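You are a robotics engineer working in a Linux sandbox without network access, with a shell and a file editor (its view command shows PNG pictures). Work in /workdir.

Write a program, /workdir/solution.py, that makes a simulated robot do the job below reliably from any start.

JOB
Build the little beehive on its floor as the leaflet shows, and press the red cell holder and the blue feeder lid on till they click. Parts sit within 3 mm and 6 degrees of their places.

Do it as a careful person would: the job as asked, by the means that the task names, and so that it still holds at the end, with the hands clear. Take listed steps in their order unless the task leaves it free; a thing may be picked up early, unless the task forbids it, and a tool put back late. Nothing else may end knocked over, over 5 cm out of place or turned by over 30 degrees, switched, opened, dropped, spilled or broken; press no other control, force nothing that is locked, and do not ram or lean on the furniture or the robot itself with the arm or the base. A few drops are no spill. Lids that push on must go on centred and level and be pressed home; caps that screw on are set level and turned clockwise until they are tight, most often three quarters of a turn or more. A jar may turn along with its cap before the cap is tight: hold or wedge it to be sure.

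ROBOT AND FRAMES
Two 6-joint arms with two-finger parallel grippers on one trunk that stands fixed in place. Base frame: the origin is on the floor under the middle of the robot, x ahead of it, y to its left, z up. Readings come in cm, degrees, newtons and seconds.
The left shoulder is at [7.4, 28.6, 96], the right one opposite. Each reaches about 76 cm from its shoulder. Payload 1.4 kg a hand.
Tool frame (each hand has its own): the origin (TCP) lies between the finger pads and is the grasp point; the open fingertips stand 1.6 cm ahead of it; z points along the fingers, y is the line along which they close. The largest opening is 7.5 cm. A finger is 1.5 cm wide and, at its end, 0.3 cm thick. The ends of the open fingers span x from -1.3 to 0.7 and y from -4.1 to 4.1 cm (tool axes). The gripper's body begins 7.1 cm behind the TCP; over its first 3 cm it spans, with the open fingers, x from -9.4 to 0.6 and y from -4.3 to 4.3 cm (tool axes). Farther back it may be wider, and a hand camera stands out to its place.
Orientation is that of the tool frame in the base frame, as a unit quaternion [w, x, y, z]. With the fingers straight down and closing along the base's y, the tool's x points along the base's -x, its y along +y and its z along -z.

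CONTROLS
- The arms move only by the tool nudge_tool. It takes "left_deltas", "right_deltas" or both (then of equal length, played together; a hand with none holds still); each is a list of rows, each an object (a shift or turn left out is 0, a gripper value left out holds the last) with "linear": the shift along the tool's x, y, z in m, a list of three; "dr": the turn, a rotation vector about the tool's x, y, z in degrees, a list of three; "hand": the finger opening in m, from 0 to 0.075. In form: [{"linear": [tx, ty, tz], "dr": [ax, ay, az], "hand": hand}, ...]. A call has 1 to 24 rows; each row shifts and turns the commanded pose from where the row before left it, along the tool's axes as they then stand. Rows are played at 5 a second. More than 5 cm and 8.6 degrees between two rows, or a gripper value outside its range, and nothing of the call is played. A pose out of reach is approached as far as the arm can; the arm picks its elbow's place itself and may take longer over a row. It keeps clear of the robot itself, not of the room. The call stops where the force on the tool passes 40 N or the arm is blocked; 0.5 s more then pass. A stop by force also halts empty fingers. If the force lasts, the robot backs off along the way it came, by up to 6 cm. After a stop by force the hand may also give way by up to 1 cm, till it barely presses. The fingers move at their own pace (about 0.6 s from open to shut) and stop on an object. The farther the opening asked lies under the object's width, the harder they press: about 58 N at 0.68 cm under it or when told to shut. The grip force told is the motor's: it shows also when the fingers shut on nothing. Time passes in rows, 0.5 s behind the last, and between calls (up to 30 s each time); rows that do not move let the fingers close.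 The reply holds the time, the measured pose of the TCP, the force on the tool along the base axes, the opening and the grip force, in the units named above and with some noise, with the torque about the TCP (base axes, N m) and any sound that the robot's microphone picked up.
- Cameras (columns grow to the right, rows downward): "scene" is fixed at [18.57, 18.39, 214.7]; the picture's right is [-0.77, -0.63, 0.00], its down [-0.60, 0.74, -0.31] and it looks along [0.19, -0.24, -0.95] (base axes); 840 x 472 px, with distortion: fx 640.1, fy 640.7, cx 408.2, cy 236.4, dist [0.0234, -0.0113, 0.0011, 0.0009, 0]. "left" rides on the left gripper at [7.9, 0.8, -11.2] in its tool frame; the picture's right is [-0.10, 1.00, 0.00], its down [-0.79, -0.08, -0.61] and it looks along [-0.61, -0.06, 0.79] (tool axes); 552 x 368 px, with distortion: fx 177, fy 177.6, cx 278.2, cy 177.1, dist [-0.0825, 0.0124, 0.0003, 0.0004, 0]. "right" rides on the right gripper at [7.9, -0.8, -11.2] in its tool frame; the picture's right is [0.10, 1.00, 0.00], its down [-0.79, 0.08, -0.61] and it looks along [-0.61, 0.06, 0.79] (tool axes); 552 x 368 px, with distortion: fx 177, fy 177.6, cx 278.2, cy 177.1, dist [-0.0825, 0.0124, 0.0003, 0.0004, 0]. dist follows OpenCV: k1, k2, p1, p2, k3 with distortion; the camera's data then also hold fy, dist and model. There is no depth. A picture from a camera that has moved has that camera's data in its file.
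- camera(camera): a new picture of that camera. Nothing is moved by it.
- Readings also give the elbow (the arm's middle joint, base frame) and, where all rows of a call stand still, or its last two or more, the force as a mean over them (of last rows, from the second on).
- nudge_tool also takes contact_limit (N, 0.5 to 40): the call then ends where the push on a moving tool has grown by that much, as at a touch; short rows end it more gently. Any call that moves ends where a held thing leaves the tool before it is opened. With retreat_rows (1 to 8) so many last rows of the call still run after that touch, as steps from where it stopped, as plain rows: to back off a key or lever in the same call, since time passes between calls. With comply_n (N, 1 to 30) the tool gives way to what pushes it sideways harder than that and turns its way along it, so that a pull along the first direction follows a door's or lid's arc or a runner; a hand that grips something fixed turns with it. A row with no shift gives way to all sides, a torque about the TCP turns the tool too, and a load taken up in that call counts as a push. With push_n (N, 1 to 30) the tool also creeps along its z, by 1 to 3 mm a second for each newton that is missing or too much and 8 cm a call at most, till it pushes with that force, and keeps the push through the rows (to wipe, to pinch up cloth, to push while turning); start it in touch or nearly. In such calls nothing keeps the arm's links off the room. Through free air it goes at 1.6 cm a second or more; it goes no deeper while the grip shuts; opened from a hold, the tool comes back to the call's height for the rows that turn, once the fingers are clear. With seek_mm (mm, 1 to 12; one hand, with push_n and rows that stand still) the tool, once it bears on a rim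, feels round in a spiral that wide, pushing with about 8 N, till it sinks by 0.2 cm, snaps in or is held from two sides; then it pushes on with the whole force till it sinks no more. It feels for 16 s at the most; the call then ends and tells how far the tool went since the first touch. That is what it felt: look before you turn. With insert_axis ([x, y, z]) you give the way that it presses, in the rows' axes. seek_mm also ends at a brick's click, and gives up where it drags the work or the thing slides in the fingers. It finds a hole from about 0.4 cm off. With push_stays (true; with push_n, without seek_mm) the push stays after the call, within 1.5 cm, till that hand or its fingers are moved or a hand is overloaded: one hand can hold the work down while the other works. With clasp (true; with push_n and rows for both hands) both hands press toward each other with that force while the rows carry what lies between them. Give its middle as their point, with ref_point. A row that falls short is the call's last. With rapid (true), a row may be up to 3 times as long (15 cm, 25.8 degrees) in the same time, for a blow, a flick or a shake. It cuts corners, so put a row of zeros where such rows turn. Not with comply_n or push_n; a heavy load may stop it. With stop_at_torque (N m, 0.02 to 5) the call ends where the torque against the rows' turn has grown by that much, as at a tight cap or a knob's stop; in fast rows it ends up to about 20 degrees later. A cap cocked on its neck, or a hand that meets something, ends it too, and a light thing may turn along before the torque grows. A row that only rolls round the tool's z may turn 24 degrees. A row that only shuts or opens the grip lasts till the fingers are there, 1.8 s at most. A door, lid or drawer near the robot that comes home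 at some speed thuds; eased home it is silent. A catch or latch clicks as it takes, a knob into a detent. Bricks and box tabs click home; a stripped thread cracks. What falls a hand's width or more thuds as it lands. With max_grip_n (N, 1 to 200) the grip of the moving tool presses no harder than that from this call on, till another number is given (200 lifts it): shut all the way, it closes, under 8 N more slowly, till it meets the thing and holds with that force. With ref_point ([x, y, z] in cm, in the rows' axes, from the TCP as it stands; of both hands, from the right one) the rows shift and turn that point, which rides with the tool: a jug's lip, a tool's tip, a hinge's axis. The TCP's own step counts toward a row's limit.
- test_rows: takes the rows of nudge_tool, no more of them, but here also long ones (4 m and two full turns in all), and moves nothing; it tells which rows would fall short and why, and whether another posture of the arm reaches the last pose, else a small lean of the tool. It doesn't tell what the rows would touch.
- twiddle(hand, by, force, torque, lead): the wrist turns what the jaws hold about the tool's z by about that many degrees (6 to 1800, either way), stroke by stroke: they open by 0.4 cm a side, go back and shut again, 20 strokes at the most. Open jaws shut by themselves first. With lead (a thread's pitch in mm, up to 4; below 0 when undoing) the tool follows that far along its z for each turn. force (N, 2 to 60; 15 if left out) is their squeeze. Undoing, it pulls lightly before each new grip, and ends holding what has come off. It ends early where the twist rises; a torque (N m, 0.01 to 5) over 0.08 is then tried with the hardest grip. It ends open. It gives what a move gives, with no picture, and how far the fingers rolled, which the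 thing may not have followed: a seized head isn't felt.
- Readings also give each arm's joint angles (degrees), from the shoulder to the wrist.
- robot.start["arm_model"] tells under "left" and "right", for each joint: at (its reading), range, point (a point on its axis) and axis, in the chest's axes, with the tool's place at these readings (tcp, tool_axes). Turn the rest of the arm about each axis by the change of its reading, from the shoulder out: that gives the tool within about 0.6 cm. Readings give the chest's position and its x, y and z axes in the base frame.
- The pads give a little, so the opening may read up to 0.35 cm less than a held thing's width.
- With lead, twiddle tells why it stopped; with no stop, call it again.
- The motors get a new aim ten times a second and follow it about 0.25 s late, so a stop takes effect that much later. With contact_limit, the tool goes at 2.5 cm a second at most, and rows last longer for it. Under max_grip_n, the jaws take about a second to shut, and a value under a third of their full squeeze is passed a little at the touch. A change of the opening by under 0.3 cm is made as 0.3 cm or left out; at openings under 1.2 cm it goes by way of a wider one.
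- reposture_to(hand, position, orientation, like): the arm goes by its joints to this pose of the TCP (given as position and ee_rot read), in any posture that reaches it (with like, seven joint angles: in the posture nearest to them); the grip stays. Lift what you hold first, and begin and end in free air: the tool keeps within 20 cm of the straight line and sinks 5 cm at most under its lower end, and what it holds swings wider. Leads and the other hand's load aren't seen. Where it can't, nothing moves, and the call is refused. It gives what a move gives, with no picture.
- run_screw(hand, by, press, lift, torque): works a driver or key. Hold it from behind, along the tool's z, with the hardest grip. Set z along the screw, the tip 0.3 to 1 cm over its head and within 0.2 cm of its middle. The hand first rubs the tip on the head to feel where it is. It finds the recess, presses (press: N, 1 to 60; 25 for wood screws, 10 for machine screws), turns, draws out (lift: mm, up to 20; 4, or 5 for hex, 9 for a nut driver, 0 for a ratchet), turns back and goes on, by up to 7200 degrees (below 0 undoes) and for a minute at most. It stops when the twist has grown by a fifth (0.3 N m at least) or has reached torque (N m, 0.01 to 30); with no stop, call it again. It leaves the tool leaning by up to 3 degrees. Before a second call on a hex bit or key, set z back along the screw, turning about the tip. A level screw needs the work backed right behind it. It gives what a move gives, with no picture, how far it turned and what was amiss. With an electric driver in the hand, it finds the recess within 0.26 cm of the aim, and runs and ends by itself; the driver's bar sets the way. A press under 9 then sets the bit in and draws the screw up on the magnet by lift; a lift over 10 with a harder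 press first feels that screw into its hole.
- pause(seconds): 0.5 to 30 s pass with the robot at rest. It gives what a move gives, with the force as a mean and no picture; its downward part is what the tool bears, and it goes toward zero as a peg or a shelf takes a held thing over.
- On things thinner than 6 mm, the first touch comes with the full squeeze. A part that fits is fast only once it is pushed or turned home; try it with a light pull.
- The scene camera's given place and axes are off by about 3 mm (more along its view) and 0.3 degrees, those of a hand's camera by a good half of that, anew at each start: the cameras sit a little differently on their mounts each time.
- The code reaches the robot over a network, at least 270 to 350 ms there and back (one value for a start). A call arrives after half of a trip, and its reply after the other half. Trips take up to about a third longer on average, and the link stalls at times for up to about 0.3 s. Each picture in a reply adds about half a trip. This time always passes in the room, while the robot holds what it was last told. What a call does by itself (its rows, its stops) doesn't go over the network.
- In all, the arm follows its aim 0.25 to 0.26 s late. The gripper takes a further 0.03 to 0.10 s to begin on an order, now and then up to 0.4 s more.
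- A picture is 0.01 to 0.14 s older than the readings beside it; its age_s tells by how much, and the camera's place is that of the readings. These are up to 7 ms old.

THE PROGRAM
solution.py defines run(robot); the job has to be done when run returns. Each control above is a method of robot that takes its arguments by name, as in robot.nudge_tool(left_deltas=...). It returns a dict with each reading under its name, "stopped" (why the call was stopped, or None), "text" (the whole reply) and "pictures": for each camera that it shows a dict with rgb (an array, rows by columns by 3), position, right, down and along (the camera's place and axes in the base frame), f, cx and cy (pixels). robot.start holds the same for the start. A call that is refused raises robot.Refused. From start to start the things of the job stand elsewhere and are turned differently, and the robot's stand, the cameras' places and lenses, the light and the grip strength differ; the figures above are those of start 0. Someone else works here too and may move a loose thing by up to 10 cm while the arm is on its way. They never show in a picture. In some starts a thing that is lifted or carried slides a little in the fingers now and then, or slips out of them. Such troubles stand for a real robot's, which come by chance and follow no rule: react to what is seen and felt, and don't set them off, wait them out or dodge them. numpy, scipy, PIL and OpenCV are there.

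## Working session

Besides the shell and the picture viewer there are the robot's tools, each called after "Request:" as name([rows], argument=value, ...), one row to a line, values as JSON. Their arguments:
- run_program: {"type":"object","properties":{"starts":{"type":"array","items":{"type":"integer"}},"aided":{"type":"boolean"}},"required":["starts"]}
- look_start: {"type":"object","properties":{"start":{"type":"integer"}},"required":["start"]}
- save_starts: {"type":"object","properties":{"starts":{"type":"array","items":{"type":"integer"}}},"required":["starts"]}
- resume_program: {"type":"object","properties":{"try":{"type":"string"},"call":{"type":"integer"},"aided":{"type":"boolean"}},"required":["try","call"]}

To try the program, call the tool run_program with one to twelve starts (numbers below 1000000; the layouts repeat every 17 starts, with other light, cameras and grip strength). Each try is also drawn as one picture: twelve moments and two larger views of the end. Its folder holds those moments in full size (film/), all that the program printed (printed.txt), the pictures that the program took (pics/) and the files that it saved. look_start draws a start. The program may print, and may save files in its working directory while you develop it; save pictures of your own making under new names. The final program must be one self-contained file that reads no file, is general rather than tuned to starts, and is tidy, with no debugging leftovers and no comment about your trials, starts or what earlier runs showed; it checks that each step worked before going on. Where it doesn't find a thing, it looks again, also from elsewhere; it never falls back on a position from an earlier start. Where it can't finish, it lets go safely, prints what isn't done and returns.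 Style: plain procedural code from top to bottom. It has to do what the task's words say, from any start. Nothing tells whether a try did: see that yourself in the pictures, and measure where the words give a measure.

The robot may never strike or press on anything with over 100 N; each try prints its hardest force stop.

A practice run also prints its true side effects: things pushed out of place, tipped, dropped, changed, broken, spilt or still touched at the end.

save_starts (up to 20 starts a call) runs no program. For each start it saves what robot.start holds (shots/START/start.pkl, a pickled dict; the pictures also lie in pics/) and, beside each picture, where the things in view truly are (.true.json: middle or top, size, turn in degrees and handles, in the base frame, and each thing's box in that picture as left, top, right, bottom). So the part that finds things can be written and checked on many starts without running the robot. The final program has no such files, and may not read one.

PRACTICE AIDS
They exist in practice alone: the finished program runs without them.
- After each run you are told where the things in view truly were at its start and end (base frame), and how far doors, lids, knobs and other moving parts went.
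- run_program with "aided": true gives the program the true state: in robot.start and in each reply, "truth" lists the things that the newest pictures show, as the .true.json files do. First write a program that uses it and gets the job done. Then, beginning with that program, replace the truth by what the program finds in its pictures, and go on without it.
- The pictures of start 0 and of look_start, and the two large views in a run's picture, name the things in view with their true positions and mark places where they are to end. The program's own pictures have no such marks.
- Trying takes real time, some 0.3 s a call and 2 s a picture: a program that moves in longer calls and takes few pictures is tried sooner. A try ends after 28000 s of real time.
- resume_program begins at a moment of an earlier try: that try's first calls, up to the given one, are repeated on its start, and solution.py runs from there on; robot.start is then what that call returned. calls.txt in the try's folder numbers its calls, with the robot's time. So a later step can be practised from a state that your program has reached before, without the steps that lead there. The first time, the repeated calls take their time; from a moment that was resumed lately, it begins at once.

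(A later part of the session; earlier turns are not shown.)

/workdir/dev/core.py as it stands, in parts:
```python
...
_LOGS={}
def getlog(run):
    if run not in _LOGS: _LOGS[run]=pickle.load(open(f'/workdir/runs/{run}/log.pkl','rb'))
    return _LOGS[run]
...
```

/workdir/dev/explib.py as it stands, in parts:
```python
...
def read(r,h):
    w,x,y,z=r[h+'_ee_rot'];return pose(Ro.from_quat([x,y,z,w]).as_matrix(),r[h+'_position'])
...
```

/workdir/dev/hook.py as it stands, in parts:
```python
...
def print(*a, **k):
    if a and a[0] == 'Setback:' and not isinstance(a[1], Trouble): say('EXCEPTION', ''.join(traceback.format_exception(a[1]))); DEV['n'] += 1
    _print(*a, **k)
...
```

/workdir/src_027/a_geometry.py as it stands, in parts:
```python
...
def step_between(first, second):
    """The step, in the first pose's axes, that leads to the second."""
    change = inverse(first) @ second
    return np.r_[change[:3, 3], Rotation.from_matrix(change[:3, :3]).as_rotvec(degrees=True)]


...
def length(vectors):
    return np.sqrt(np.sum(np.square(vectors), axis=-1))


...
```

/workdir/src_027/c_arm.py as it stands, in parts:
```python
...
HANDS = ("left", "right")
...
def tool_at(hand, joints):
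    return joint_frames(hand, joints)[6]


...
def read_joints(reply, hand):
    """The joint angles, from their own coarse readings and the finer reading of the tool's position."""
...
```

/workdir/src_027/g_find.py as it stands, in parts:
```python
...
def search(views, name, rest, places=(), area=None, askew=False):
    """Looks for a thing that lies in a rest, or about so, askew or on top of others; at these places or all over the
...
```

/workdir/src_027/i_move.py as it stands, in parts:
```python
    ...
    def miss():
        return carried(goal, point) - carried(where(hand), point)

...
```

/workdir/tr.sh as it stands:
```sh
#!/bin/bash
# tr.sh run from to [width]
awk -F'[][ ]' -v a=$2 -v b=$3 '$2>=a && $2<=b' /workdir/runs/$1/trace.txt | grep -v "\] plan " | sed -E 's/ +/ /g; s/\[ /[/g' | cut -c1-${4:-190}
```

```bash
cd /workdir; grep -n "TROUBLE\|thud\|STOPPED\|===\|site" runs/027_start40/trace.txt | cut -c1-150 | head -20; grep -n "find grille" runs/027_start40/trace.txt | head -5; echo; grep -n "TROUBLE\|thud\|STOPPED" runs/027_start47/trace.txt | cut -c1-150 | head -5
```

```text
33:[17 29s] site [38. -2. 74.] 0.0 ['grille', 'dish', 'block']
57:[27 72s] === pick grille None
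69:[40 104s] === set_down grille None
92:[49 122s] === pick dish None
103:[61 150s] === set_down dish None
129:[73 176s] === pick block None
141:[86 206s] === set_down block None
152:[96 228s] === pick floor None
163:[108 257s] === set_down floor None
169:[112 266s] TROUBLE the grille isn't where it was expected
187:[128 300s] TROUBLE no hand can take the grille
201:[139 321s] TROUBLE no hand can take the grille
215:[150 342s] TROUBLE no hand can take the grille
244:[164 373s] TROUBLE no hand can take the grille
258:[175 394s] TROUBLE no hand can take the grille
287:[189 424s] TROUBLE no hand can take the grille
316:[203 453s] TROUBLE no hand can take the grille
348:[220 490s] TROUBLE no hand can take the grille
377:[234 519s] TROUBLE no hand can take the grille
16:[10 8s] find grille 3 0.83 None [31.07  0.82 74.  ] 86 tilt 0
180:[124 288s] find grille 3 1.05 None [72.02 45.53 74.  ] -1 tilt 0
184:[128 300s] find grille 2 0.93 None [72.   45.43 74.  ] 179 tilt 0
198:[139 321s] find grille 2 1.00 None [72.02 45.44 74.  ] -1 tilt 0
212:[150 342s] find grille 2 1.00 None [71.97 45.39 74.  ] 179 tilt 0

629:[655 1296s] TEXT heard: thud
630:[655 1296s] TROUBLE something has fallen
644:[669 1329s] TROUBLE the holder isn't where it was expected
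671:[697 1393s] TROUBLE the holder can't be found
698:[727 1469s] TROUBLE the holder can't be found
```

```bash
cd /workdir; ./tr.sh 027_start40 27 42 170; ./tr.sh 027_start40 108 126 170;  grep "plan grille" runs/027_start40/trace.txt | sed -n '1,3p;$p'; echo; ./tr.sh 027_start47 618 670 200
```

```text
[27 72s] look 0.3s all 0.84 l:0.08,0.1 | grille n119 s0.86 c0.61 e0.84 d0.06,0.9
[27 72s] === pick grille None
[30 84s] travel left [11. 56. 70. 12. 9. 7.] err [-0.03 -0.69 -0.94 1.35 0.87 0.38]
[31 84s] look 0.3s all 0.82 l:0.47,1.6 | grille n114 s0.92 c0.63 e0.90 d0.08,0.3
[32 87s] creep l ask [-0.05 0.63 -2.71] got [-0.06 0.45 -2.26] dq [0. 3.08 0. -2.16 -2.06 0.5 ] err [-0.1 -0.49 -0.1 0.56 0.26 -0. ]
[33 90s] creep l ask [0.08 0.19 -3.16] got [-0.03 0.15 -3.08] dq [0. 3.82 0. -3.3 -0.6 0. ] err [-0.01 -0.14 -0.07 0.51 0. -0.1 ]
[34 92s] creep l ask [0.1 0.02 -0.72] got [0.22 0.07 -0.39] dq [0. 0.96 0. -1.17 0. 0. ] err [0.02 -0.29 -0.06 0.03 -0.01 0. ]
[35 94s] creep l ask [-0.13 -0.03 -0.71] got [0.25 0.03 -0.07] dq [0. 0.78 0. -0.4 0. 0. ] err [-0.02 -0.51 0.01 -0.58 0.01 -0. ]
[36 97s] creep l ask [-0.4 -0.08 -1.17] got [0.2 -0.01 -0.08] dq [0. 1.15 0. 0. 0. 0. ] err [-0.03 -0.87 -0.09 -0.69 0.08 0. ]
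[37 98s] grip left 3.2600000000000002 3.25 0.0
[38 100s] creep l ask [0.02 0. 1. ] got [-0.23 -0.01 0.05] dq [0. -1.23 0. 1.15 0. 0. ] err [0.04 0.98 0.03 -0.33 0.01 -0. ]
[39 104s] creep l ask [0.45 0.09 4.43] got [0.5 0.06 3.97] dq [0. -5.17 0. 3.75 0. 0. ] err [-0.04 0.57 0.11 -0.84 -0.01 0. ]
[40 104s] look 0.2s all 0.86 l:0.04,0.1 | grille n161 s0.94 c0.71 e0.93 d0.05,0.1
[40 104s] === set_down grille None
[42 111s] travel right [31. 13. 130. 25. -11. -41.] err [-0.37 -0.24 -0.78 0.4 0.39 0.42]
[108 257s] look 0.3s all 0.85 l:0.35,0.9 | floor n954 s0.86 c0.77 e0.85 d0.13,0.1
[108 257s] === set_down floor None
[111 266s] travel left [11. 63. 54. 28. 7. 7.] err [-0.12 -0.59 -0.72 0.88 0.59 0.14]
[112 266s] look 0.2s all 0.54 l:0.53,2.1 | grille n170 s0.15 c0.07 e0.20 d0.11,0.4
[112 266s] look BOLD2.5 0.2s all 0.59 l:0.54,2.2 | grille n179 s0.28 c0.33 e0.32 d2.47,0.0
[112 266s] look BOLD5 0.2s all 0.58 l:0.54,2.2 | grille n162 s0.25 c0.37 e0.28 d2.75,9.1
[112 266s] TROUBLE the grille isn't where it was expected
[113 269s] bear 0 [-2.2, -0.3, -0.1] [65.8 39.31 81.92]
[114 271s] creep l ask [0.01 0. 1. ] got [-0.05 -0.02 0.81] dq [0. -1.1 0. 0.7 0. 0. ] err [-0.01 0.08 0.2 -0.13 -0. 0. ]
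[115 273s] creep l ask [0.21 0.04 2.66] got [-0.12 -0.05 1.59] dq [0. 0. -6.5 7.3 0. 0. ] err [-0.03 0.34 1.51 -1.15 0.01 -0. ]
[116 276s] creep l ask [0.24 0.04 3.48] got [0.07 -0.01 2.74] dq [0. 0. -8.08 8.39 0. 0. ] err [-0.03 0.73 -0.03 0.09 -0.02 0.01]
[117 277s] bear 0 [-1.6, 0.9, -0.8] [49.57 -38.27 80.55]
[119 283s] travel left [15. -32. 110. 78. 0. 0.] err [0.16 -1.08 -0.56 -0.09 0.94 0.49]
[121 288s] travel right [-15. -32. 110. 78. 0. 0.] err [-0.53 -0.59 -0.33 -0.34 -0.67 -1.01]
[124 288s] aim left 0.83
[124 288s] aim right 0.78
[124 288s] look 1.4s all 0.86 l:0.46,0.6 r:0.28,0.4
[124 288s] find grille 3 1.05 None [72.02 45.53 74. ] -1 tilt 0
[126 300s] travel left [19. 62. 48. 29. 25. 23.] err [-0.29 -1.12 -0.84 1.19 0.29 -0.2 ]
[126 300s] travel right [-15. -32. 110. 78. 0. 0.] err [-0.57 -0.47 -0.28 -0.33 -0.63 -1.02]
[17 29s] plan grille ('left', '2.0 pitch 22 open 3.5 0')
[17 29s] plan grille None
[17 29s] plan grille ('left', '2.6 pitch 45 open 3.5 0')
[234 519s] plan grille None

[618 1225s] travel left [15. -32. 110. 78. 0. 0.] err [-0.45 -0.52 0.15 -0.32 0.25 -0.49]
[621 1233s] travel right [27. 32. 75. 57. -7. -12.] err [-0.05 -0.13 -1.54 0.69 0.6 0.38]
[624 1241s] travel left [-20. -0. 123. 14. 57. 81.] err [0.07 -0.17 0.1 0.29 -0.6 -0.18]
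[626 1241s] look 1.1s all 0.86 l:0.27,1.1 r:0.37,1.2 | holder n115 s0.67 c0.74 e0.67 d0.09,4.2 MISS [0.81 0.02 5.32 -2.12 3.05 0. ] | floor n111 s0.75 c0.10 e0.88 d0.30,0.9 | crown n777 s0.90 c0.56 e0
[626 1241s] swing holder 0
[627 1246s] creep r ask [-0.61 -0.27 -2.01] got [-0.46 -0.14 -1.98] dq [-0.53 -4.86 12.51 -10.83 -1.52 0. ] err [0.13 0.56 -0.95 0.49 0.18 0.01]
[628 1249s] creep r ask [-0.18 -0.09 -2.05] got [-0.04 0.01 -1.74] dq [0. 0. 4.76 -5.08 0. 0. ] err [0.04 -0.06 -0.55 0.26 0.02 0.09]
[629 1251s] creep r ask [-0.17 -0.08 -0.3 ] got [-0.05 0.02 -0.21] dq [0. 0. 0.66 -0.38 0. 0. ] err [0.06 0.01 -0.18 -0.14 0.01 -0. ]
[631 1251s] look 1.1s all 0.83 l:0.04,0.1 r:0.17,0.3 | holder n115 s0.62 c0.63 e0.63 d0.04,0.7 MISS [0.1 -0.03 1.44 -0.25 0.22 -0. ] | floor n98 s0.57 c0.19 e0.86 d0.01,0.2 | crown n767 s0.89 c0.49 e0
[631 1251s] swing holder 0
[632 1256s] creep r RU ask [0. 0.01 -0.3 ] got [0.04 -0.03 -0.33] dq [0. 0.43 0. 0. -0.88 -3.35] err [-0.08 0.07 -0.03 -0.03 -0.03 0.05]
[633 1259s] creep r RU ask [-0.04 0.04 0. ] got [-0.06 0.05 0.01] dq [0. 0. 0. 0. 0. 0.72] err [0.01 -0.02 0.01 0.02 -0.01 0.08]
[633 1259s] poised holder miss 0.283 h 0.45
[635 1259s] look 0.9s all 0.85 l:0.01,0.0 r:0.07,0.1 | holder n119 s0.76 c0.66 e0.75 d0.08,0.3 MISS [0.01 0.04 1.15 -0.62 0.15 0. ] | floor n110 s0.58 c0.14 e0.86 d0.00,0.1 | crown n754 s0.90 c0.43 e0
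[636 1264s] creep r RU ask [0.08 -0.02 0. ] got [0.09 -0.04 -0. ] dq [0. 0. 0. 0. -0.61 -3.18] err [-0.08 0. 0. 0. -0.16 -0.13]
[636 1264s] poised holder miss 0.233 h 0.51
[638 1264s] look 0.8s all 0.85 l:0.05,0.1 r:0.05,0.1 | holder n123 s0.76 c0.65 e0.75 d0.02,0.3 MISS [0.12 0.01 1.18 -1.14 -0.09 -0. ] | floor n85 s0.61 c0.16 e0.86 d0.01,0.1 | crown n763 s0.91 c0.47 e
[639 1268s] creep r ask [-0.15 -0.08 -1.01] got [-0.12 -0.03 -0.72] dq [0. 1.41 0. 0. 0. 0. ] err [0.07 -0.38 -0.04 0.04 0.07 0.01]
[641 1268s] look 0.9s all 0.83 l:0.03,0.0 r:0.04,0.1 | holder n90 s0.68 c0.57 e0.68 d0.09,0.3 MISS [-0.1 -0.04 0.52 -1.4 1.12 -0. ] | floor n163 s0.55 c0.25 e0.85 d0.01,0.2 | crown n725 s0.92 c0.44 e0
[641 1268s] swing holder 0
[641 1268s] === pass_rim holder None
[642 1273s] creep r ask [0.09 0.01 -0.72] got [0.22 0.22 -0.17] dq [-0.61 0. 1.88 -2.55 -1.65 -0.79] err [0.1 -0.35 -0.65 0.41 -0.05 0.59]
[643 1275s] creep r ask [-0.1 -0.19 -1.16] got [-0.01 0.02 -0.03] dq [0. 1.61 0. 0. 0. -1.8 ] err [0.07 -1.4 -0.3 0.39 -0.19 0.6 ]
[644 1276s] bear 8 [0.4, 0.9, 7.6] [44.2 -8.7 89.21]
[645 1278s] bear 11 [1.2, 0.5, 10.3] [44.21 -8.76 89.12]
[646 1279s] bear 14 [-0.7, 0.5, 11.6] [44.19 -8.78 89.08]
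[647 1281s] bear 17 [0.0, 0.3, 15.1] [44.21 -8.87 89.06]
[648 1282s] bear 20 [-0.7, 0.1, 17.6] [44.16 -8.87 89.01]
[649 1284s] bear 23 [-3.0, -0.1, 22.2] [44.13 -8.89 88.94]
[650 1285s] bear 26 [-2.3, -0.6, 24.3] [43.93 -9.03 88.59]
[651 1287s] bear 29 [-1.4, 0.1, 27.3] [43.83 -9.03 88.31]
[652 1288s] bear 32 [-2.2, -0.4, 30.6] [43.79 -9.08 88.26]
[653 1290s] bear 35 [-2.1, -0.9, 33.4] [43.78 -9.14 88.23]
[653 1290s] === press_home right None
[654 1295s] bear 0 [0.5, 0.3, -0.2] [47.61 -6.87 98.87]
[655 1296s] TEXT heard: thud
[655 1296s] TROUBLE something has fallen
[656 1298s] bear 0 [0.5, 0.5, 0.9] [39.82 6.83 98.32]
[657 1302s] bear 0 [2.3, 1.3, 1.9] [48.08 -6.96 111.38]
[660 1310s] travel left [15. -32. 110. 78. 0. 0.] err [-0.97 -0.68 0.66 0.33 -0.73 -0.69]
[663 1316s] RESYNC right
[663 1316s] travel right [-15. -32. 110. 78. 0. 0.] err [-27.08 -11.7 14.69 -11.1 -30.02 -13.69]
[666 1316s] aim left 0.65
[666 1316s] aim right 0.63
[666 1316s] look 1.4s all 0.75 l:0.17,0.3 r:0.21,0.1
[668 1329s] travel right [28. 30. 60. 60. 2. 10.] err [0.02 -0.58 0.54 0.18 -0.21 -0.36]
[669 1329s] look 0.3s all 0.75 r:0.39,1.3 | floor n0 s0.00 c0.00 e0.51 d0.73,2.2 | crown n139 s0.57 c0.63 e0.51 d0.04,0.1 | holder n98 s0.40 c0.00 e0.30 d0.15,0.3
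[669 1329s] look BOLD2.5 0.3s all 0.76 r:0.62,1.3 | floor n0 s0.00 c0.00 e0.55 d0.83,2.7 | crown n143 s0.57 c0.63 e0.55 d0.06,0.2 | holder n97 s0.49 c0.00 e0.30 d0.63,6.2
[669 1329s] look BOLD5 0.3s all 0.78 r:0.60,1.3 | floor n0 s0.00 c0.00 e0.57 d0.75,2.8 | crown n141 s0.63 c0.63 e0.57 d0.05,0.6 | holder n96 s0.47 c0.00 e0.30 d0.63,6.9
[669 1329s] TROUBLE the holder isn't where it was expected
[670 1332s] bear 0 [1.1, 0.7, 0.1] [22.26 34.25 105.53]
```

```bash
cd /workdir; sed -n '648,660p' runs/027_start47/calls.txt; cd dev; cat > t8.py <<'E'
from core import *
for e in getlog('027_start47'):
    if e[0]=='call' and 641<=e[1]<=658:
        r=e[3];print(e[1],r['t'],r['stopped'],r['right_position'],r['right_contact_force'],r['right_wrist_torque'],r['right_opening'],r['right_grasp_force'],read_joints(r,'right'),e[4]['right']-read_joints(r,'right'))
E
python t8.py; cd ..; for s in 36 46 48 54; do echo == $s; n=$(grep -m1 "TROUBLE the holder doesn" runs/027_start$s/trace.txt | sed -E 's/\[([0-9]+).*/\1/'); ./tr.sh 027_start$s $((n-22)) $n 130 | grep -v "swing\|poised\|RU" | sed -E 's/\| (floor|crown).*//; s/ dq .*//'; done
```

```text
648 1282.4 s nudge_tool
649 1283.8 s nudge_tool
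650 1285.4 s nudge_tool
651 1286.9 s nudge_tool
652 1288.4 s nudge_tool
653 1289.8 s nudge_tool
654 1294.8 s nudge_tool
655 1296.5 s nudge_tool
656 1297.9 s nudge_tool
657 1302.0 s nudge_tool
658 1302.4 s test_rows
659 1308.0 s nudge_tool
660 1309.5 s nudge_tool
642 1272.6 None [43.85, -9.27, 88.23] [0.5, 0.3, 4.3] [-0.03, -0.01, 0.0] 2.62 55.6 [ 26.22  28.6   91.25  40.15 -11.11 -17.8 ] [ 0.45  0.83 -1.76  1.97  1.68  0.25]
643 1274.7 None [43.84, -9.25, 88.2] [-2.3, -0.7, 3.6] [-0.02, 0.0, 0.0] 2.62 56.6 [ 26.29  28.81  90.95  40.55 -11.3  -19.  ] [-0.16  0.24  0.38 -0.93  0.3   0.66]
644 1276.4 None [43.8, -9.37, 88.15] [0.4, 0.9, 7.6] [0.0, 0.01, 0.02] 2.62 55.8 [ 26.21  28.82  91.    40.69 -11.2  -19.  ] [ 0.02  1.48 -0.33 -0.67  0.15 -0.55]
645 1277.9 None [43.81, -9.43, 88.06] [1.2, 0.5, 10.3] [-0.01, 0.0, 0.0] 2.62 55.9 [ 26.18  28.87  91.11  40.57 -11.09 -19.  ] [ 0.13  2.39  0.88  1.75  0.65 -0.08]
646 1279.4 None [43.79, -9.45, 88.02] [-0.7, 0.5, 11.6] [0.03, -0.02, 0.02] 2.62 56.3 [ 26.23  28.94  91.08  40.66 -10.91 -19.  ] [-0.01  3.21  1.57  2.46  0.85 -0.13]
647 1280.9 None [43.8, -9.54, 88.01] [0.0, 0.3, 15.1] [0.01, -0.08, 0.02] 2.62 55.8 [ 26.12  28.91  91.15  40.65 -10.91 -19.1 ] [ 0.07  4.17  2.22  3.05  1.23 -0.07]
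648 1282.4 None [43.75, -9.54, 87.96] [-0.7, 0.1, 17.6] [-0.06, -0.14, 0.01] 2.62 55.3 [ 26.19  28.97  91.16  40.73 -10.79 -19.01] [ 0.05  5.06  2.78  3.71  1.54 -0.2 ]
649 1283.8 None [43.71, -9.55, 87.9] [-3.0, -0.1, 22.2] [0.01, -0.2, 0.07] 2.62 55.8 [ 26.22  29.06  91.14  40.81 -10.71 -19.1 ] [-0.09  5.82  3.47  4.29  1.73 -0.25]
650 1285.4 None [43.5, -9.69, 87.56] [-2.3, -0.6, 24.3] [-0.02, -0.22, -0.06] 2.62 56.1 [ 26.22  29.35  91.39  40.97 -10.61 -19.1 ] [-0.02  6.46  3.82  4.82  1.99 -0.21]
651 1286.9 None [43.39, -9.7, 87.29] [-1.4, 0.1, 27.3] [0.03, -0.2, 0.02] 2.62 55.6 [ 26.32  29.57  91.64  40.81 -10.5  -19.21] [-0.08  7.2   4.15  5.65  2.21 -0.24]
652 1288.4 None [43.35, -9.75, 87.25] [-2.2, -0.4, 30.6] [0.01, -0.24, 0.0] 2.62 56.1 [ 26.29  29.62  91.64  40.93 -10.49 -19.21] [-0.06  8.26  4.94  5.87  2.54 -0.3 ]
653 1289.8 None [43.33, -9.81, 87.22] [-2.1, -0.9, 33.4] [0.03, -0.22, 0.02] 2.62 56.1 [ 26.26  29.66  91.64  41.01 -10.38 -19.21] [ 0.06  9.3   5.73  6.01  2.74 -0.45]
654 1294.8 None [47.44, -7.42, 97.47] [0.5, 0.3, -0.2] [-0.06, 0.03, 0.0] 2.62 56.2 [ 25.84  18.43  90.51  32.4  -12.61 -18.4 ] [ 0.46 21.44  7.42 15.2   5.24 -1.31]
655 1296.5 None [47.46, -7.42, 97.51] [-0.3, 0.8, -0.9] [-0.05, 0.03, 0.02] 4.83 0.1 [ 25.7   18.42  90.49  32.38 -13.   -18.5 ] [ 0.58 11.33  0.57  8.5   2.67 -0.66]
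656 1297.9 None [47.49, -7.41, 97.53] [-0.1, 0.3, -1.7] [-0.02, 0.01, 0.02] 4.83 0.1 [ 25.7   18.46  90.41  32.39 -13.   -18.5 ] [ 0.58 11.3   0.65  8.49  2.67 -0.66]
657 1302.0 None [48.27, -7.33, 109.72] [2.3, 1.3, 1.9] [-0.03, 0.03, -0.02] 4.83 0.1 [ 24.22   4.41  93.51  21.   -16.01 -17.  ] [ 2.06 25.34 -2.45 19.87  5.68 -2.16]
== 36
[647 1280s] creep r ask [0.37 0.35 -3.19] got [0.29 0.35 -3.41]
[649 1280s] look 0.9s all 0.85 l:0.06,0.1 r:0.10,0.3 | holder n123 s0.76 c0.91 e0.76 d0.01,0.2 MISS [-0.01 0.06 1.11 -0.77 -0.31 -
[650 1284s] creep r ask [-0.09 -0.08 -0.94] got [-0.05 0.02 -0.54]
[652 1284s] look 0.8s all 0.86 l:0.02,0.1 r:0.04,0.1 | holder n111 s0.78 c0.91 e0.78 d0.02,0.1 MISS [0.02 0.03 0.63 -1. -0.87 0. ]
[652 1284s] === pass_rim holder None
[653 1288s] creep r ask [-0.07 0.05 -0.65] got [-0.05 0.01 0.04]
[654 1290s] creep r ask [0. 0.07 -1.22] got [-0.03 -0.01 -0.04]
[655 1292s] bear 8 [0.3, -1.0, 4.1] [39.33 0.03 89.44]
[656 1293s] bear 11 [1.3, 1.6, 8.2] [39.28 0.05 89.34]
[657 1295s] bear 14 [1.3, 1.2, 13.2] [39.19 0.04 89.14]
[658 1296s] bear 17 [1.0, -0.4, 14.7] [39.08 0.04 89. ]
[659 1298s] bear 20 [1.0, 0.8, 16.1] [39.02 0.07 88.71]
[660 1299s] bear 23 [2.2, 2.0, 21.1] [38.88 -0.02 88.47]
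[661 1300s] bear 26 [2.1, 0.8, 23.6] [38.79 0.01 88.36]
[662 1302s] bear 29 [2.2, 3.0, 27.0] [38.77 0.01 88.24]
[663 1303s] bear 32 [1.6, 2.4, 28.3] [38.66 -0.06 87.8 ]
[663 1303s] === press_home right None
[664 1308s] bear 0 [0.7, -1.3, 2.5] [39.33 0.07 89.11]
[665 1309s] grip right 3.68 3.72 0.0
[666 1311s] creep r ask [-0. -0. 0.98] got [0.02 -0.1 1.26]
[667 1314s] creep r ask [0.21 0.2 3.22] got [0.17 0.11 3.63]
[669 1314s] look 0.7s all 0.87 l:0.08,0.2 r:0.03,0.1 
[669 1314s] TROUBLE the holder doesn't sit right
== 46
[647 1305s] look 0.8s all 0.89 l:0.01,0.0 r:0.05,0.1 | holder n97 s0.90 c0.94 e0.87 d0.03,0.1 MISS [0.09 0.04 1.18 -0.74 -0.25 0. 
[648 1309s] creep r ask [-0.15 -0.06 -1.02] got [-0.11 -0.03 -0.64]
[650 1309s] look 0.8s all 0.91 l:0.02,0.0 r:0.07,0.1 | holder n83 s0.98 c0.90 e0.94 d0.02,0.1 MISS [-0.04 0.02 0.56 -1.26 0.37 -0.
[650 1309s] === pass_rim holder None
[651 1313s] creep r ask [0.05 -0.06 -0.69] got [0.02 -0.03 -0.16]
[652 1315s] creep r ask [0.09 -0.03 -1.18] got [0.02 -0.01 -0.08]
[653 1316s] bear 8 [-0.1, 0.2, 7.2] [42.31 -11.04 88.85]
[654 1318s] bear 11 [0.4, 0.1, 10.5] [42.32 -11.06 88.79]
[655 1319s] bear 14 [1.1, 0.7, 14.5] [42.27 -11.06 88.64]
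[656 1321s] bear 17 [-0.6, -0.6, 15.6] [42.26 -11.06 88.52]
[657 1322s] bear 20 [1.5, 0.0, 18.3] [42.26 -11.08 88.28]
[658 1324s] bear 23 [1.4, 0.3, 22.7] [42.11 -11.11 88.07]
[659 1325s] bear 26 [3.2, -0.4, 26.8] [42.09 -11.12 87.98]
[660 1327s] bear 29 [1.8, -0.4, 27.9] [42. -11.16 87.62]
[661 1328s] bear 32 [2.9, 0.9, 32.7] [41.98 -11.19 87.47]
[662 1330s] bear 35 [3.8, 0.3, 35.6] [41.99 -11.2 87.41]
[662 1330s] === press_home right None
[663 1334s] bear 0 [1.6, -0.1, 6.7] [42.3 -10.96 88.55]
[664 1336s] grip right 4.880000000000001 4.84 0.0
[665 1338s] creep r ask [0. 0. 0.97] got [0.05 0.05 0.59]
[666 1341s] creep r ask [0.21 0.09 3.86] got [0.25 0.09 3.51]
[668 1341s] look 0.7s all 0.91 l:0.07,0.2 r:0.09,0.4 
[668 1341s] TROUBLE the holder doesn't sit right
== 48
[661 1315s] look 0.9s all 0.83 l:0.05,0.1 r:0.03,0.0 | holder n113 s0.84 c0.67 e0.83 d0.05,0.1 MISS [0.05 -0.02 1.21 0.01 -0.22 -0
[662 1319s] creep l ask [-0.06 0.1 -1.04] got [-0.06 0.06 -0.87]
[664 1319s] look 0.8s all 0.83 l:0.01,0.1 r:0.04,0.2 | holder n99 s0.79 c0.60 e0.78 d0.10,0.4 MISS [-0.05 -0.02 0.3 0.57 1.08 0. ]
[664 1319s] === pass_rim holder None
[665 1323s] creep l ask [0.02 -0.03 -0.67] got [-0.02 0.02 -0. ]
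[666 1325s] creep l ask [0.07 -0.1 -1.19] got [-0.02 0.01 -0.07]
[667 1327s] bear 8 [-0.6, 0.6, 5.8] [30.58 -7.78 89.4 ]
[668 1328s] bear 11 [-0.8, -1.0, 11.1] [30.55 -7.79 89.35]
[669 1330s] bear 14 [0.4, 0.4, 13.4] [30.55 -7.77 89.27]
[670 1331s] bear 17 [-0.3, -0.8, 16.9] [30.53 -7.78 89.2 ]
[671 1333s] bear 20 [-1.1, -0.3, 18.6] [30.49 -7.75 89.1 ]
[672 1334s] bear 23 [-0.5, -0.9, 21.2] [30.42 -7.71 89.03]
[673 1336s] bear 26 [-1.0, 0.3, 24.5] [30.31 -7.64 88.84]
[674 1337s] bear 29 [-0.3, -1.8, 27.7] [30.23 -7.63 88.49]
[675 1339s] bear 32 [-1.3, -0.8, 29.7] [30.17 -7.6 88.31]
[676 1340s] STOPPED nudge_tool stopped in row 3 (left hand): the arm was blocked; the commanded pose is now the measured one
[676 1340s] TEXT stopped in row 3 (left hand): the arm was blocked; the commanded pose is now the measured one
[677 1341s] RESYNC left
[677 1341s] TROUBLE the left arm was hindered
[677 1341s] === press_home left None
[678 1342s] bear 0 [-0.1, -0.7, -0.9] [30.51 -7.87 89.55]
[679 1344s] grip left 4.84 4.84 0.1
[680 1346s] creep l ask [0. -0. 1.] got [-0.02 0.01 0.79]
[681 1349s] creep l ask [0.11 -0.18 3.71] got [0.3 -0.31 4.3 ]
[683 1349s] look 0.8s all 0.84 l:0.03,0.1 r:0.05,0.1 
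[683 1349s] TROUBLE the holder doesn't sit right
== 54
[816 1797s] look 0.7s all 0.85 l:0.07,0.2 r:0.02,0.1 | holder n123 s0.76 c0.73 e0.75 d0.09,0.4 MISS [0. 0.02 1.17 -1.06 -0.08 0. ]
[817 1801s] creep l ask [-0.07 0.09 -1. ] got [-0.05 0.07 -0.8 ]
[819 1801s] look 0.7s all 0.82 l:0.04,0.1 r:0.00,0.0 | holder n99 s0.68 c0.69 e0.68 d0.15,1.1 MISS [-0.04 0.01 0.29 0.68 0.57 -0. 
[819 1801s] === pass_rim holder None
[820 1806s] creep l ask [0.03 -0.04 -0.69] got [0.02 -0.01 -0.01]
[821 1808s] creep l ask [0.01 -0.01 -1.2 ] got [-0.01 0.02 -0.01]
[822 1810s] bear 8 [0.4, -0.9, 7.6] [34.07 -9.49 89.49]
[823 1811s] bear 11 [-1.2, -0.6, 10.1] [34.06 -9.45 89.42]
[824 1813s] bear 14 [0.6, -1.0, 12.1] [34.04 -9.42 89.35]
[825 1814s] bear 17 [0.4, -2.3, 16.6] [34.01 -9.45 89.22]
[826 1816s] bear 20 [0.0, -1.5, 17.3] [33.95 -9.5 89.01]
[827 1817s] bear 23 [0.4, 0.4, 20.9] [33.9 -9.49 88.81]
[828 1819s] bear 26 [-1.3, -1.1, 23.8] [33.79 -9.42 88.65]
[829 1820s] bear 29 [-0.2, -2.9, 26.0] [33.72 -9.34 88.21]
[830 1822s] STOPPED nudge_tool stopped in row 3 (left hand): the arm was blocked; the commanded pose is now the measured one
[830 1822s] TEXT stopped in row 3 (left hand): the arm was blocked; the commanded pose is now the measured one
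[831 1823s] RESYNC left
[831 1823s] TROUBLE the left arm was hindered
[831 1823s] === press_home left None
[832 1825s] bear 0 [1.8, -2.0, 0.4] [34.1 -9.88 89.38]
[833 1826s] grip left 4.78 4.78 0.0
[834 1828s] creep l ask [0.01 -0.02 1. ] got [0.04 -0.05 0.68]
[835 1832s] creep l ask [0.13 -0.18 3.8 ] got [0.07 0.03 3.09]
[837 1832s] look 0.7s all 0.81 l:0.14,0.3 r:0.06,0.2 
[837 1832s] TROUBLE the holder doesn't sit right
```

```bash
cd /workdir; cat > dev/press.py <<'E'
import sys,glob,re
for r in sorted(glob.glob('/workdir/runs/02[1357]_start*')):
    try: L=open(r+'/trace.txt').read().split('\n')
    except: continue
    out=[];last=None;miss=None;plan=None;snap=False;z0=None
    for l in L:
        m=re.search(r'\| (holder|lid) n\d+.*?MISS \[([^\]]*)\]',l)
        if m: miss=(m[1],[float(x) for x in m[2].split()])
        m=re.search(r"plan (holder|lid) \('(\w+)', '[\d.]+ pitch (\d+)",l)
        if m: plan=m[2][0]+m[3]
        m=re.search(r'bear (\d+) \[([^\]]*)\] \[([^\]]*)\]',l)
        if m and m[1]!='0':
            z=float(m[3].split()[2])
            if m[1]=='8': z0=z
            last=(m[1],m[2].split(', ')[2],z0-z if z0 else 0)
        if 'heard: snap' in l or 'heard: click' in l: snap=True
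        if '=== press_home' in l:
            out.append(f"{miss[0]} {plan} h{miss[1][2]:.2f} t{max(abs(miss[1][3]),abs(miss[1][4])):.1f} {'F%s/%s d%.1f'%last if last else '-'} {'OK' if snap else 'NO'}");snap=False;last=None
    if out: print(r[14:].replace('_start',' '),' | '.join(out))
E
python dev/press.py
```

```text
025 17 holder r15 h0.63 t1.0 F23/20.5 d0.8 OK | lid l22 h0.14 t0.8 F17/16.8 d0.3 OK
025 24 holder r15 h0.48 t0.4 F20/18.2 d0.7 OK | lid l22 h0.11 t0.6 F20/18.2 d0.5 OK
025 26 holder r30 h0.63 t2.1 F23/20.5 d1.0 OK | lid l15 h0.08 t0.9 F23/22.1 d0.4 OK
025 30 holder r22 h0.65 t1.7 F20/16.1 d0.6 OK | lid l22 h0.06 t0.3 F14/11.1 d0.3 OK
025 31 holder l30 h0.64 t1.2 F26/22.2 d1.2 OK | lid l0 h0.14 t0.7 F17/15.4 d0.2 OK
025 33 holder r8 h0.43 t1.7 F35/33.2 d1.3 NO
025 37 holder l22 h0.65 t0.6 F23/18.3 d0.9 OK | lid l0 h0.16 t0.8 F11/12.8 d0.1 OK
025 49 holder l22 h0.61 t0.3 F23/18.8 d0.9 OK | lid l38 h0.12 t1.6 F17/16.6 d0.4 NO | lid r22 h0.12 t1.1 F23/20.3 d0.7 OK
027 22 holder r8 h0.53 t0.9 F26/23.5 d0.9 OK | lid l15 h0.10 t0.9 F17/15.5 d0.3 OK
027 36 holder r15 h0.63 t1.0 F32/28.3 d1.6 NO | holder l15 h0.10 t0.8 F17/15.8 d0.2 OK | lid l30 h0.05 t0.5 F23/20.9 d0.7 OK
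027 44 holder r8 h0.54 t1.1 F23/19.0 d0.7 OK | lid l0 h0.12 t0.9 F23/21.7 d0.5 OK
027 46 holder r0 h0.56 t1.3 F35/35.6 d1.4 NO | holder r8 h0.09 t0.6 F20/18.0 d0.4 OK | lid l22 h0.07 t0.4 F20/17.7 d0.5 OK
027 47 holder r22 h0.52 t1.4 F35/33.4 d1.0 NO
027 48 holder l15 h0.30 t1.1 F32/29.7 d1.1 NO | holder r15 h0.51 t2.7 F35/31.0 d1.1 OK | lid l0 h0.11 t1.0 F20/18.6 d0.3 OK
027 50 holder r8 h0.52 t1.4 F20/17.6 d0.7 OK | lid l22 h0.04 t0.3 F14/13.5 d0.3 OK
027 51 holder r15 h0.36 t1.9 F26/23.9 d1.1 OK | lid l30 h0.08 t0.3 F20/18.6 d0.4 OK
027 52 holder r15 h0.62 t0.7 F20/16.9 d0.5 OK | lid l22 h0.13 t1.1 F20/19.0 d0.3 OK
027 54 holder l22 h0.29 t0.7 F29/26.0 d1.3 NO | holder r8 h0.60 t7.5 F29/26.4 d1.0 OK | lid l0 h0.12 t0.2 F23/20.9 d0.4 OK
027 58 holder r15 h0.64 t0.5 F20/17.9 d0.7 OK | lid l30 h0.08 t0.5 F14/14.6 d0.3 OK
```

```bash
cd /workdir/dev; cat > t8.py <<'E'
from core import *
import os
for r in sorted(glob.glob('/workdir/runs/02[567]_start*')):
    run=r.split('/')[-1]
    if not os.path.exists(r+'/log.pkl'): continue
    C=[e for e in getlog(run) if e[0]=='call'];out=[]
    for a,b in zip(C,C[1:]):
        for h in HANDS:
            j=read_joints(a[3],h);cmd=b[4][h];d=step_between(tool_at(h,j),tool_at(h,cmd))
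            if length(d[:3])>7.5 or (a[3]['stopped'] and 'blocked' in a[3]['stopped'] and h in a[3]['stopped']):
                out.append(f"{a[1]}{h[0]}:{length(d[:3]):.1f}cm,{length(d[3:]):.0f}d,F{a[3][h+'_contact_force'][2]:.0f}{'B' if a[3]['stopped'] else ''}")
    _LOGS.clear() if False else None
    if out: print(run,' '.join(out[:9]))
E
python t8.py
```

```text
025_start17 695l:7.6cm,14d,F17
025_start24 699l:8.1cm,14d,F16 700l:9.4cm,16d,F18
025_start26 638r:8.4cm,16d,F16 639r:9.8cm,19d,F18 640r:11.0cm,21d,F20 768l:7.5cm,14d,F22
025_start31 609l:8.0cm,15d,F13 610l:9.6cm,18d,F17 611l:11.0cm,21d,F20 612l:11.9cm,23d,F22
025_start33 673r:8.2cm,16d,F17 674r:9.5cm,18d,F20 675r:10.8cm,20d,F24 676r:12.0cm,22d,F28 677r:12.9cm,25d,F28 678r:14.3cm,27d,F33
025_start37 620l:8.2cm,15d,F17 621l:9.3cm,17d,F18
025_start49 642l:8.7cm,16d,F18 643l:9.8cm,18d,F19 784l:7.8cm,14d,F10 785l:9.8cm,18d,F14 786l:11.9cm,22d,F17 787l:0.0cm,0d,F4B 834r:8.0cm,15d,F15 835r:9.4cm,18d,F19 836r:10.6cm,20d,F20
026_start36 1000r:7.7cm,14d,F18 1001r:8.6cm,16d,F21
026_start42 663r:7.6cm,13d,F18 664r:8.6cm,15d,F20 814r:8.2cm,15d,F16 815r:9.5cm,17d,F19
026_start49 803r:8.7cm,15d,F17 804r:10.0cm,18d,F19 805r:11.2cm,20d,F22
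027_start36 659r:7.6cm,14d,F16 660r:8.8cm,16d,F21 661r:10.1cm,18d,F24 662r:11.2cm,21d,F27 663r:12.0cm,22d,F28 806l:9.0cm,17d,F18 807l:10.6cm,19d,F19 808l:11.8cm,22d,F21
027_start44 706l:7.5cm,14d,F22
027_start46 659r:8.1cm,13d,F27 660r:8.7cm,14d,F28 661r:9.7cm,16d,F33 662r:10.6cm,17d,F36 830l:7.8cm,15d,F15 831l:9.1cm,17d,F18
027_start47 649r:8.6cm,16d,F22 650r:9.3cm,17d,F24 651r:10.4cm,19d,F27 652r:11.5cm,21d,F31 653r:12.5cm,23d,F33 654r:11.0cm,20d,F-0 655r:11.0cm,20d,F-1 656r:11.0cm,20d,F-2 657r:11.9cm,22d,F2
027_start48 672l:8.4cm,14d,F21 673l:9.3cm,15d,F24 674l:10.2cm,17d,F28 675l:11.3cm,18d,F30 676l:0.0cm,0d,F4B 708r:7.6cm,14d,F29 709r:8.3cm,16d,F31
027_start51 589r:8.0cm,13d,F22 590r:8.8cm,14d,F24 715l:7.7cm,14d,F12 716l:9.3cm,17d,F15 717l:10.8cm,20d,F19
027_start52 735l:8.3cm,15d,F19
027_start54 254l:35.4cm,72d,F-1 825l:7.8cm,14d,F17 826l:9.1cm,16d,F17 827l:10.4cm,18d,F21 828l:11.6cm,21d,F24 829l:12.6cm,23d,F26 830l:0.0cm,0d,F4B
027_start58 685l:7.8cm,14d,F15
```

```bash
cd /workdir/dev; cat > t8.py <<'E'
from core import *
import os
for run in ['025_start26','025_start31','025_start33','025_start49','026_start49','027_start36','027_start46','027_start47','027_start48','027_start54']:
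    C=[e for e in getlog(run) if e[0]=='call']
    for a,b in zip(C,C[1:]):
        for h in HANDS:
            j=read_joints(a[3],h);cmd=b[4][h];d=step_between(tool_at(h,j),tool_at(h,cmd))
            if 11.1<length(d[:3])<20:
                print(run,a[1],h[0],f"{length(d[:3]):.1f}cm {length(d[3:]):.0f}d F{a[3][h+'_contact_force'][2]:.0f}",(cmd-j).round(1),'next:',b[3]['stopped'] and 'B',f"moved {length(np.array(b[3][h+'_position'])-a[3][h+'_position']):.1f} dt {b[3]['t']-a[3]['t']:.1f}")
E
python t8.py; cd ..; ./tr.sh 025_start33 676 690 150; ./tr.sh 027_start54 236 262 150 | sed -E 's/ dq .*//'
```

```text
025_start31 612 l 11.9cm 23d F22 [ 0.   8.2  4.2 10.  -5.3 -0. ] next: None moved 1.0 dt 4.5
025_start33 676 r 12.0cm 22d F28 [ -0.2   7.6   3.9  -4.9 -21.3  -0.9] next: None moved 0.5 dt 1.4
025_start33 677 r 12.9cm 25d F28 [ -0.1   7.8   4.5  -5.6 -23.5  -0.9] next: None moved 0.2 dt 1.5
025_start33 678 r 14.3cm 27d F33 [ -0.1   9.3   4.6  -6.5 -25.6  -1.1] next: None moved 1.3 dt 5.1
025_start49 786 l 11.9cm 22d F17 [ 0.   6.8  3.4 11.4 -1.5  0.1] next: B moved 0.6 dt 2.2
026_start49 805 r 11.2cm 20d F22 [0.1 7.6 5.7 7.  0.9 0.1] next: None moved 1.0 dt 4.1
027_start36 662 r 11.2cm 21d F27 [ 0.1  9.2  4.8  6.5  0.5 -0.2] next: None moved 0.5 dt 1.5
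027_start36 663 r 12.0cm 22d F28 [ 0.1  9.9  5.1  7.2  0.6 -0.2] next: None moved 1.6 dt 4.4
027_start36 808 l 11.8cm 22d F21 [-0.   8.1  4.4  9.2 -0.7  0.1] next: None moved 0.9 dt 4.2
027_start47 652 r 11.5cm 21d F31 [ 0.   9.3  5.7  6.1  2.9 -0.4] next: None moved 0.1 dt 1.4
027_start47 653 r 12.5cm 23d F33 [ 0.  10.2  6.3  6.6  3.  -0.5] next: None moved 11.3 dt 5.0
027_start47 657 r 11.9cm 22d F2 [ 1.5 14.2 -3.7 11.3  3.1 -1.5] next: None moved 0.0 dt 6.0
027_start47 659 r 11.9cm 22d F2 [ 1.6 14.2 -3.7 11.4  3.2 -1.4] next: None moved 0.0 dt 1.5
027_start47 660 r 11.9cm 22d F2 [ 1.6 14.2 -3.8 11.4  3.2 -1.5] next: None moved 38.2 dt 5.5
027_start48 675 l 11.3cm 18d F30 [-0.1  9.5  6.6  2.1 -1.2  0.2] next: B moved 1.2 dt 1.5
027_start54 828 l 11.6cm 21d F24 [-0.   8.   6.3  6.4 -1.  -0.2] next: None moved 0.5 dt 1.5
027_start54 829 l 12.6cm 23d F26 [-0.1  8.5  7.1  7.1 -1.1 -0.2] next: B moved 1.2 dt 1.9
[676 1362s] bear 29 [-1.9, -2.9, 27.6] [37.38 -0.48 88.04]
[677 1364s] bear 32 [-2.1, -3.1, 28.5] [37.34 -0.6 87.57]
[678 1365s] bear 35 [-1.2, -1.4, 33.2] [37.28 -0.66 87.43]
[678 1365s] === press_home right None
[679 1370s] bear 0 [-1.2, -1.6, 2.0] [37.64 -0.56 88.67]
[680 1372s] grip right 4.82 4.79 0.0
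[681 1374s] creep r ask [-0. -0. 0.98] got [-0.03 -0.06 0.84] dq [0. -1.4 0. 0.57 0. 0. ] err [0.02 0.46 -0.33 0.52 0.11 -0. ]
[682 1377s] creep r ask [0.15 0.26 3.62] got [0.28 0.55 3.68] dq [0. -1.89 -5.3 7.28 0. 0. ] err [0.04 0.7 -1.39 0.73 -0.02 0. ]
[684 1377s] look 1.1s all 0.90 l:0.04,0.1 r:0.08,0.3 | floor n101 s0.66 c0.75 e0.90 d0.04,0.1 | crown n541 s0.94 c0.53 e0.93 d0.03,0.0 | holder n128 s
[684 1377s] TROUBLE the holder doesn't sit right
[685 1381s] bear 0 [0.4, 0.6, -0.6] [44.36 14.97 94.92]
[686 1382s] bear 0 [-0.3, -0.4, -1.8] [37.72 -0.54 93.28]
[688 1387s] travel left [15. -32. 110. 78. 0. 0.] err [-0. 0.38 -1.16 0.57 0.2 0.7 ]
[236 611s] creep l ask [-0.22 0.31 -0.93] got [-0.03 0.08 -0.46]
[237 613s] creep l ask [-0.3 0.25 -0.35] got [-0.1 0.04 -0.05]
[238 616s] creep l ask [-0.16 0.24 -0.3 ] got [-0.19 0.24 -0.29]
[239 618s] grip left 0 1.08 56.4
[240 620s] creep l ask [0.07 -0.09 3.48] got [-0.16 0.33 2.03]
[241 620s] look 0.2s all 0.81 l:0.08,0.2 | block n42 s0.98 c0.59 e0.91 d0.13,2.0
[241 620s] === pick block None
[244 632s] travel left [-20. 75. 25. 59. 9. 25.] err [-0.13 0.12 -0.59 -0.44 0.27 0.12]
[245 632s] look 0.4s all 0.81 l:0.54,0.8 | block n42 s1.00 c0.65 e0.93 d0.12,2.2
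[246 636s] creep l ask [-0.3 0.51 -2.01] got [-0.29 0.37 -2.18]
[247 638s] creep l ask [0.09 0.1 -1.75] got [-0.22 0.09 -1.8 ]
[248 640s] creep l ask [0.41 -0.03 -0.69] got [1.05 -0.3 -0.11]
[249 642s] creep l ask [-0.58 0.21 -1.23] got [-0.07 0.01 -0.28]
[250 644s] grip left 3.2800000000000002 3.28 0.0
[251 647s] creep l ask [-0. 0. 1.] got [0.5 -0.14 1.48]
[252 647s] look 0.3s all 0.43 l:0.29,1.0 | block n65 s0.49 c0.66 e0.53 d0.46,0.7
[252 647s] look BOLD2.5 0.3s all 0.55 l:0.96,1.5 | block n64 s0.80 c0.60 e0.78 d0.78,0.7
[252 647s] === set_down block None
[254 653s] TEXT left hand out of reach, approached as far as the arm can: row 7 (row 7: the arm can't take that pose from this posture; short by 1.2 c
[255 654s] RESYNC left
[255 654s] TROUBLE the left arm was hindered
[256 655s] bear 0 [-3.2, 1.6, -0.4] [55.28 12.75 88.19]
[257 657s] bear 0 [0.3, 1.7, -0.7] [21.47 -35.1 105.83]
[259 662s] travel left [15. -32. 110. 78. 0. 0.] err [1. -0.69 -0.13 0.07 0.6 0.9 ]
[259 662s] travel right [-15. -32. 110. 78. 0. 0.] err [-0.42 -0.27 0.22 -0.32 -0.08 -0.8 ]
[262 662s] aim left 0.81
[262 662s] aim right 0.75
[262 662s] look 1.7s all 0.87 l:0.07,0.2 r:0.13,0.1
```

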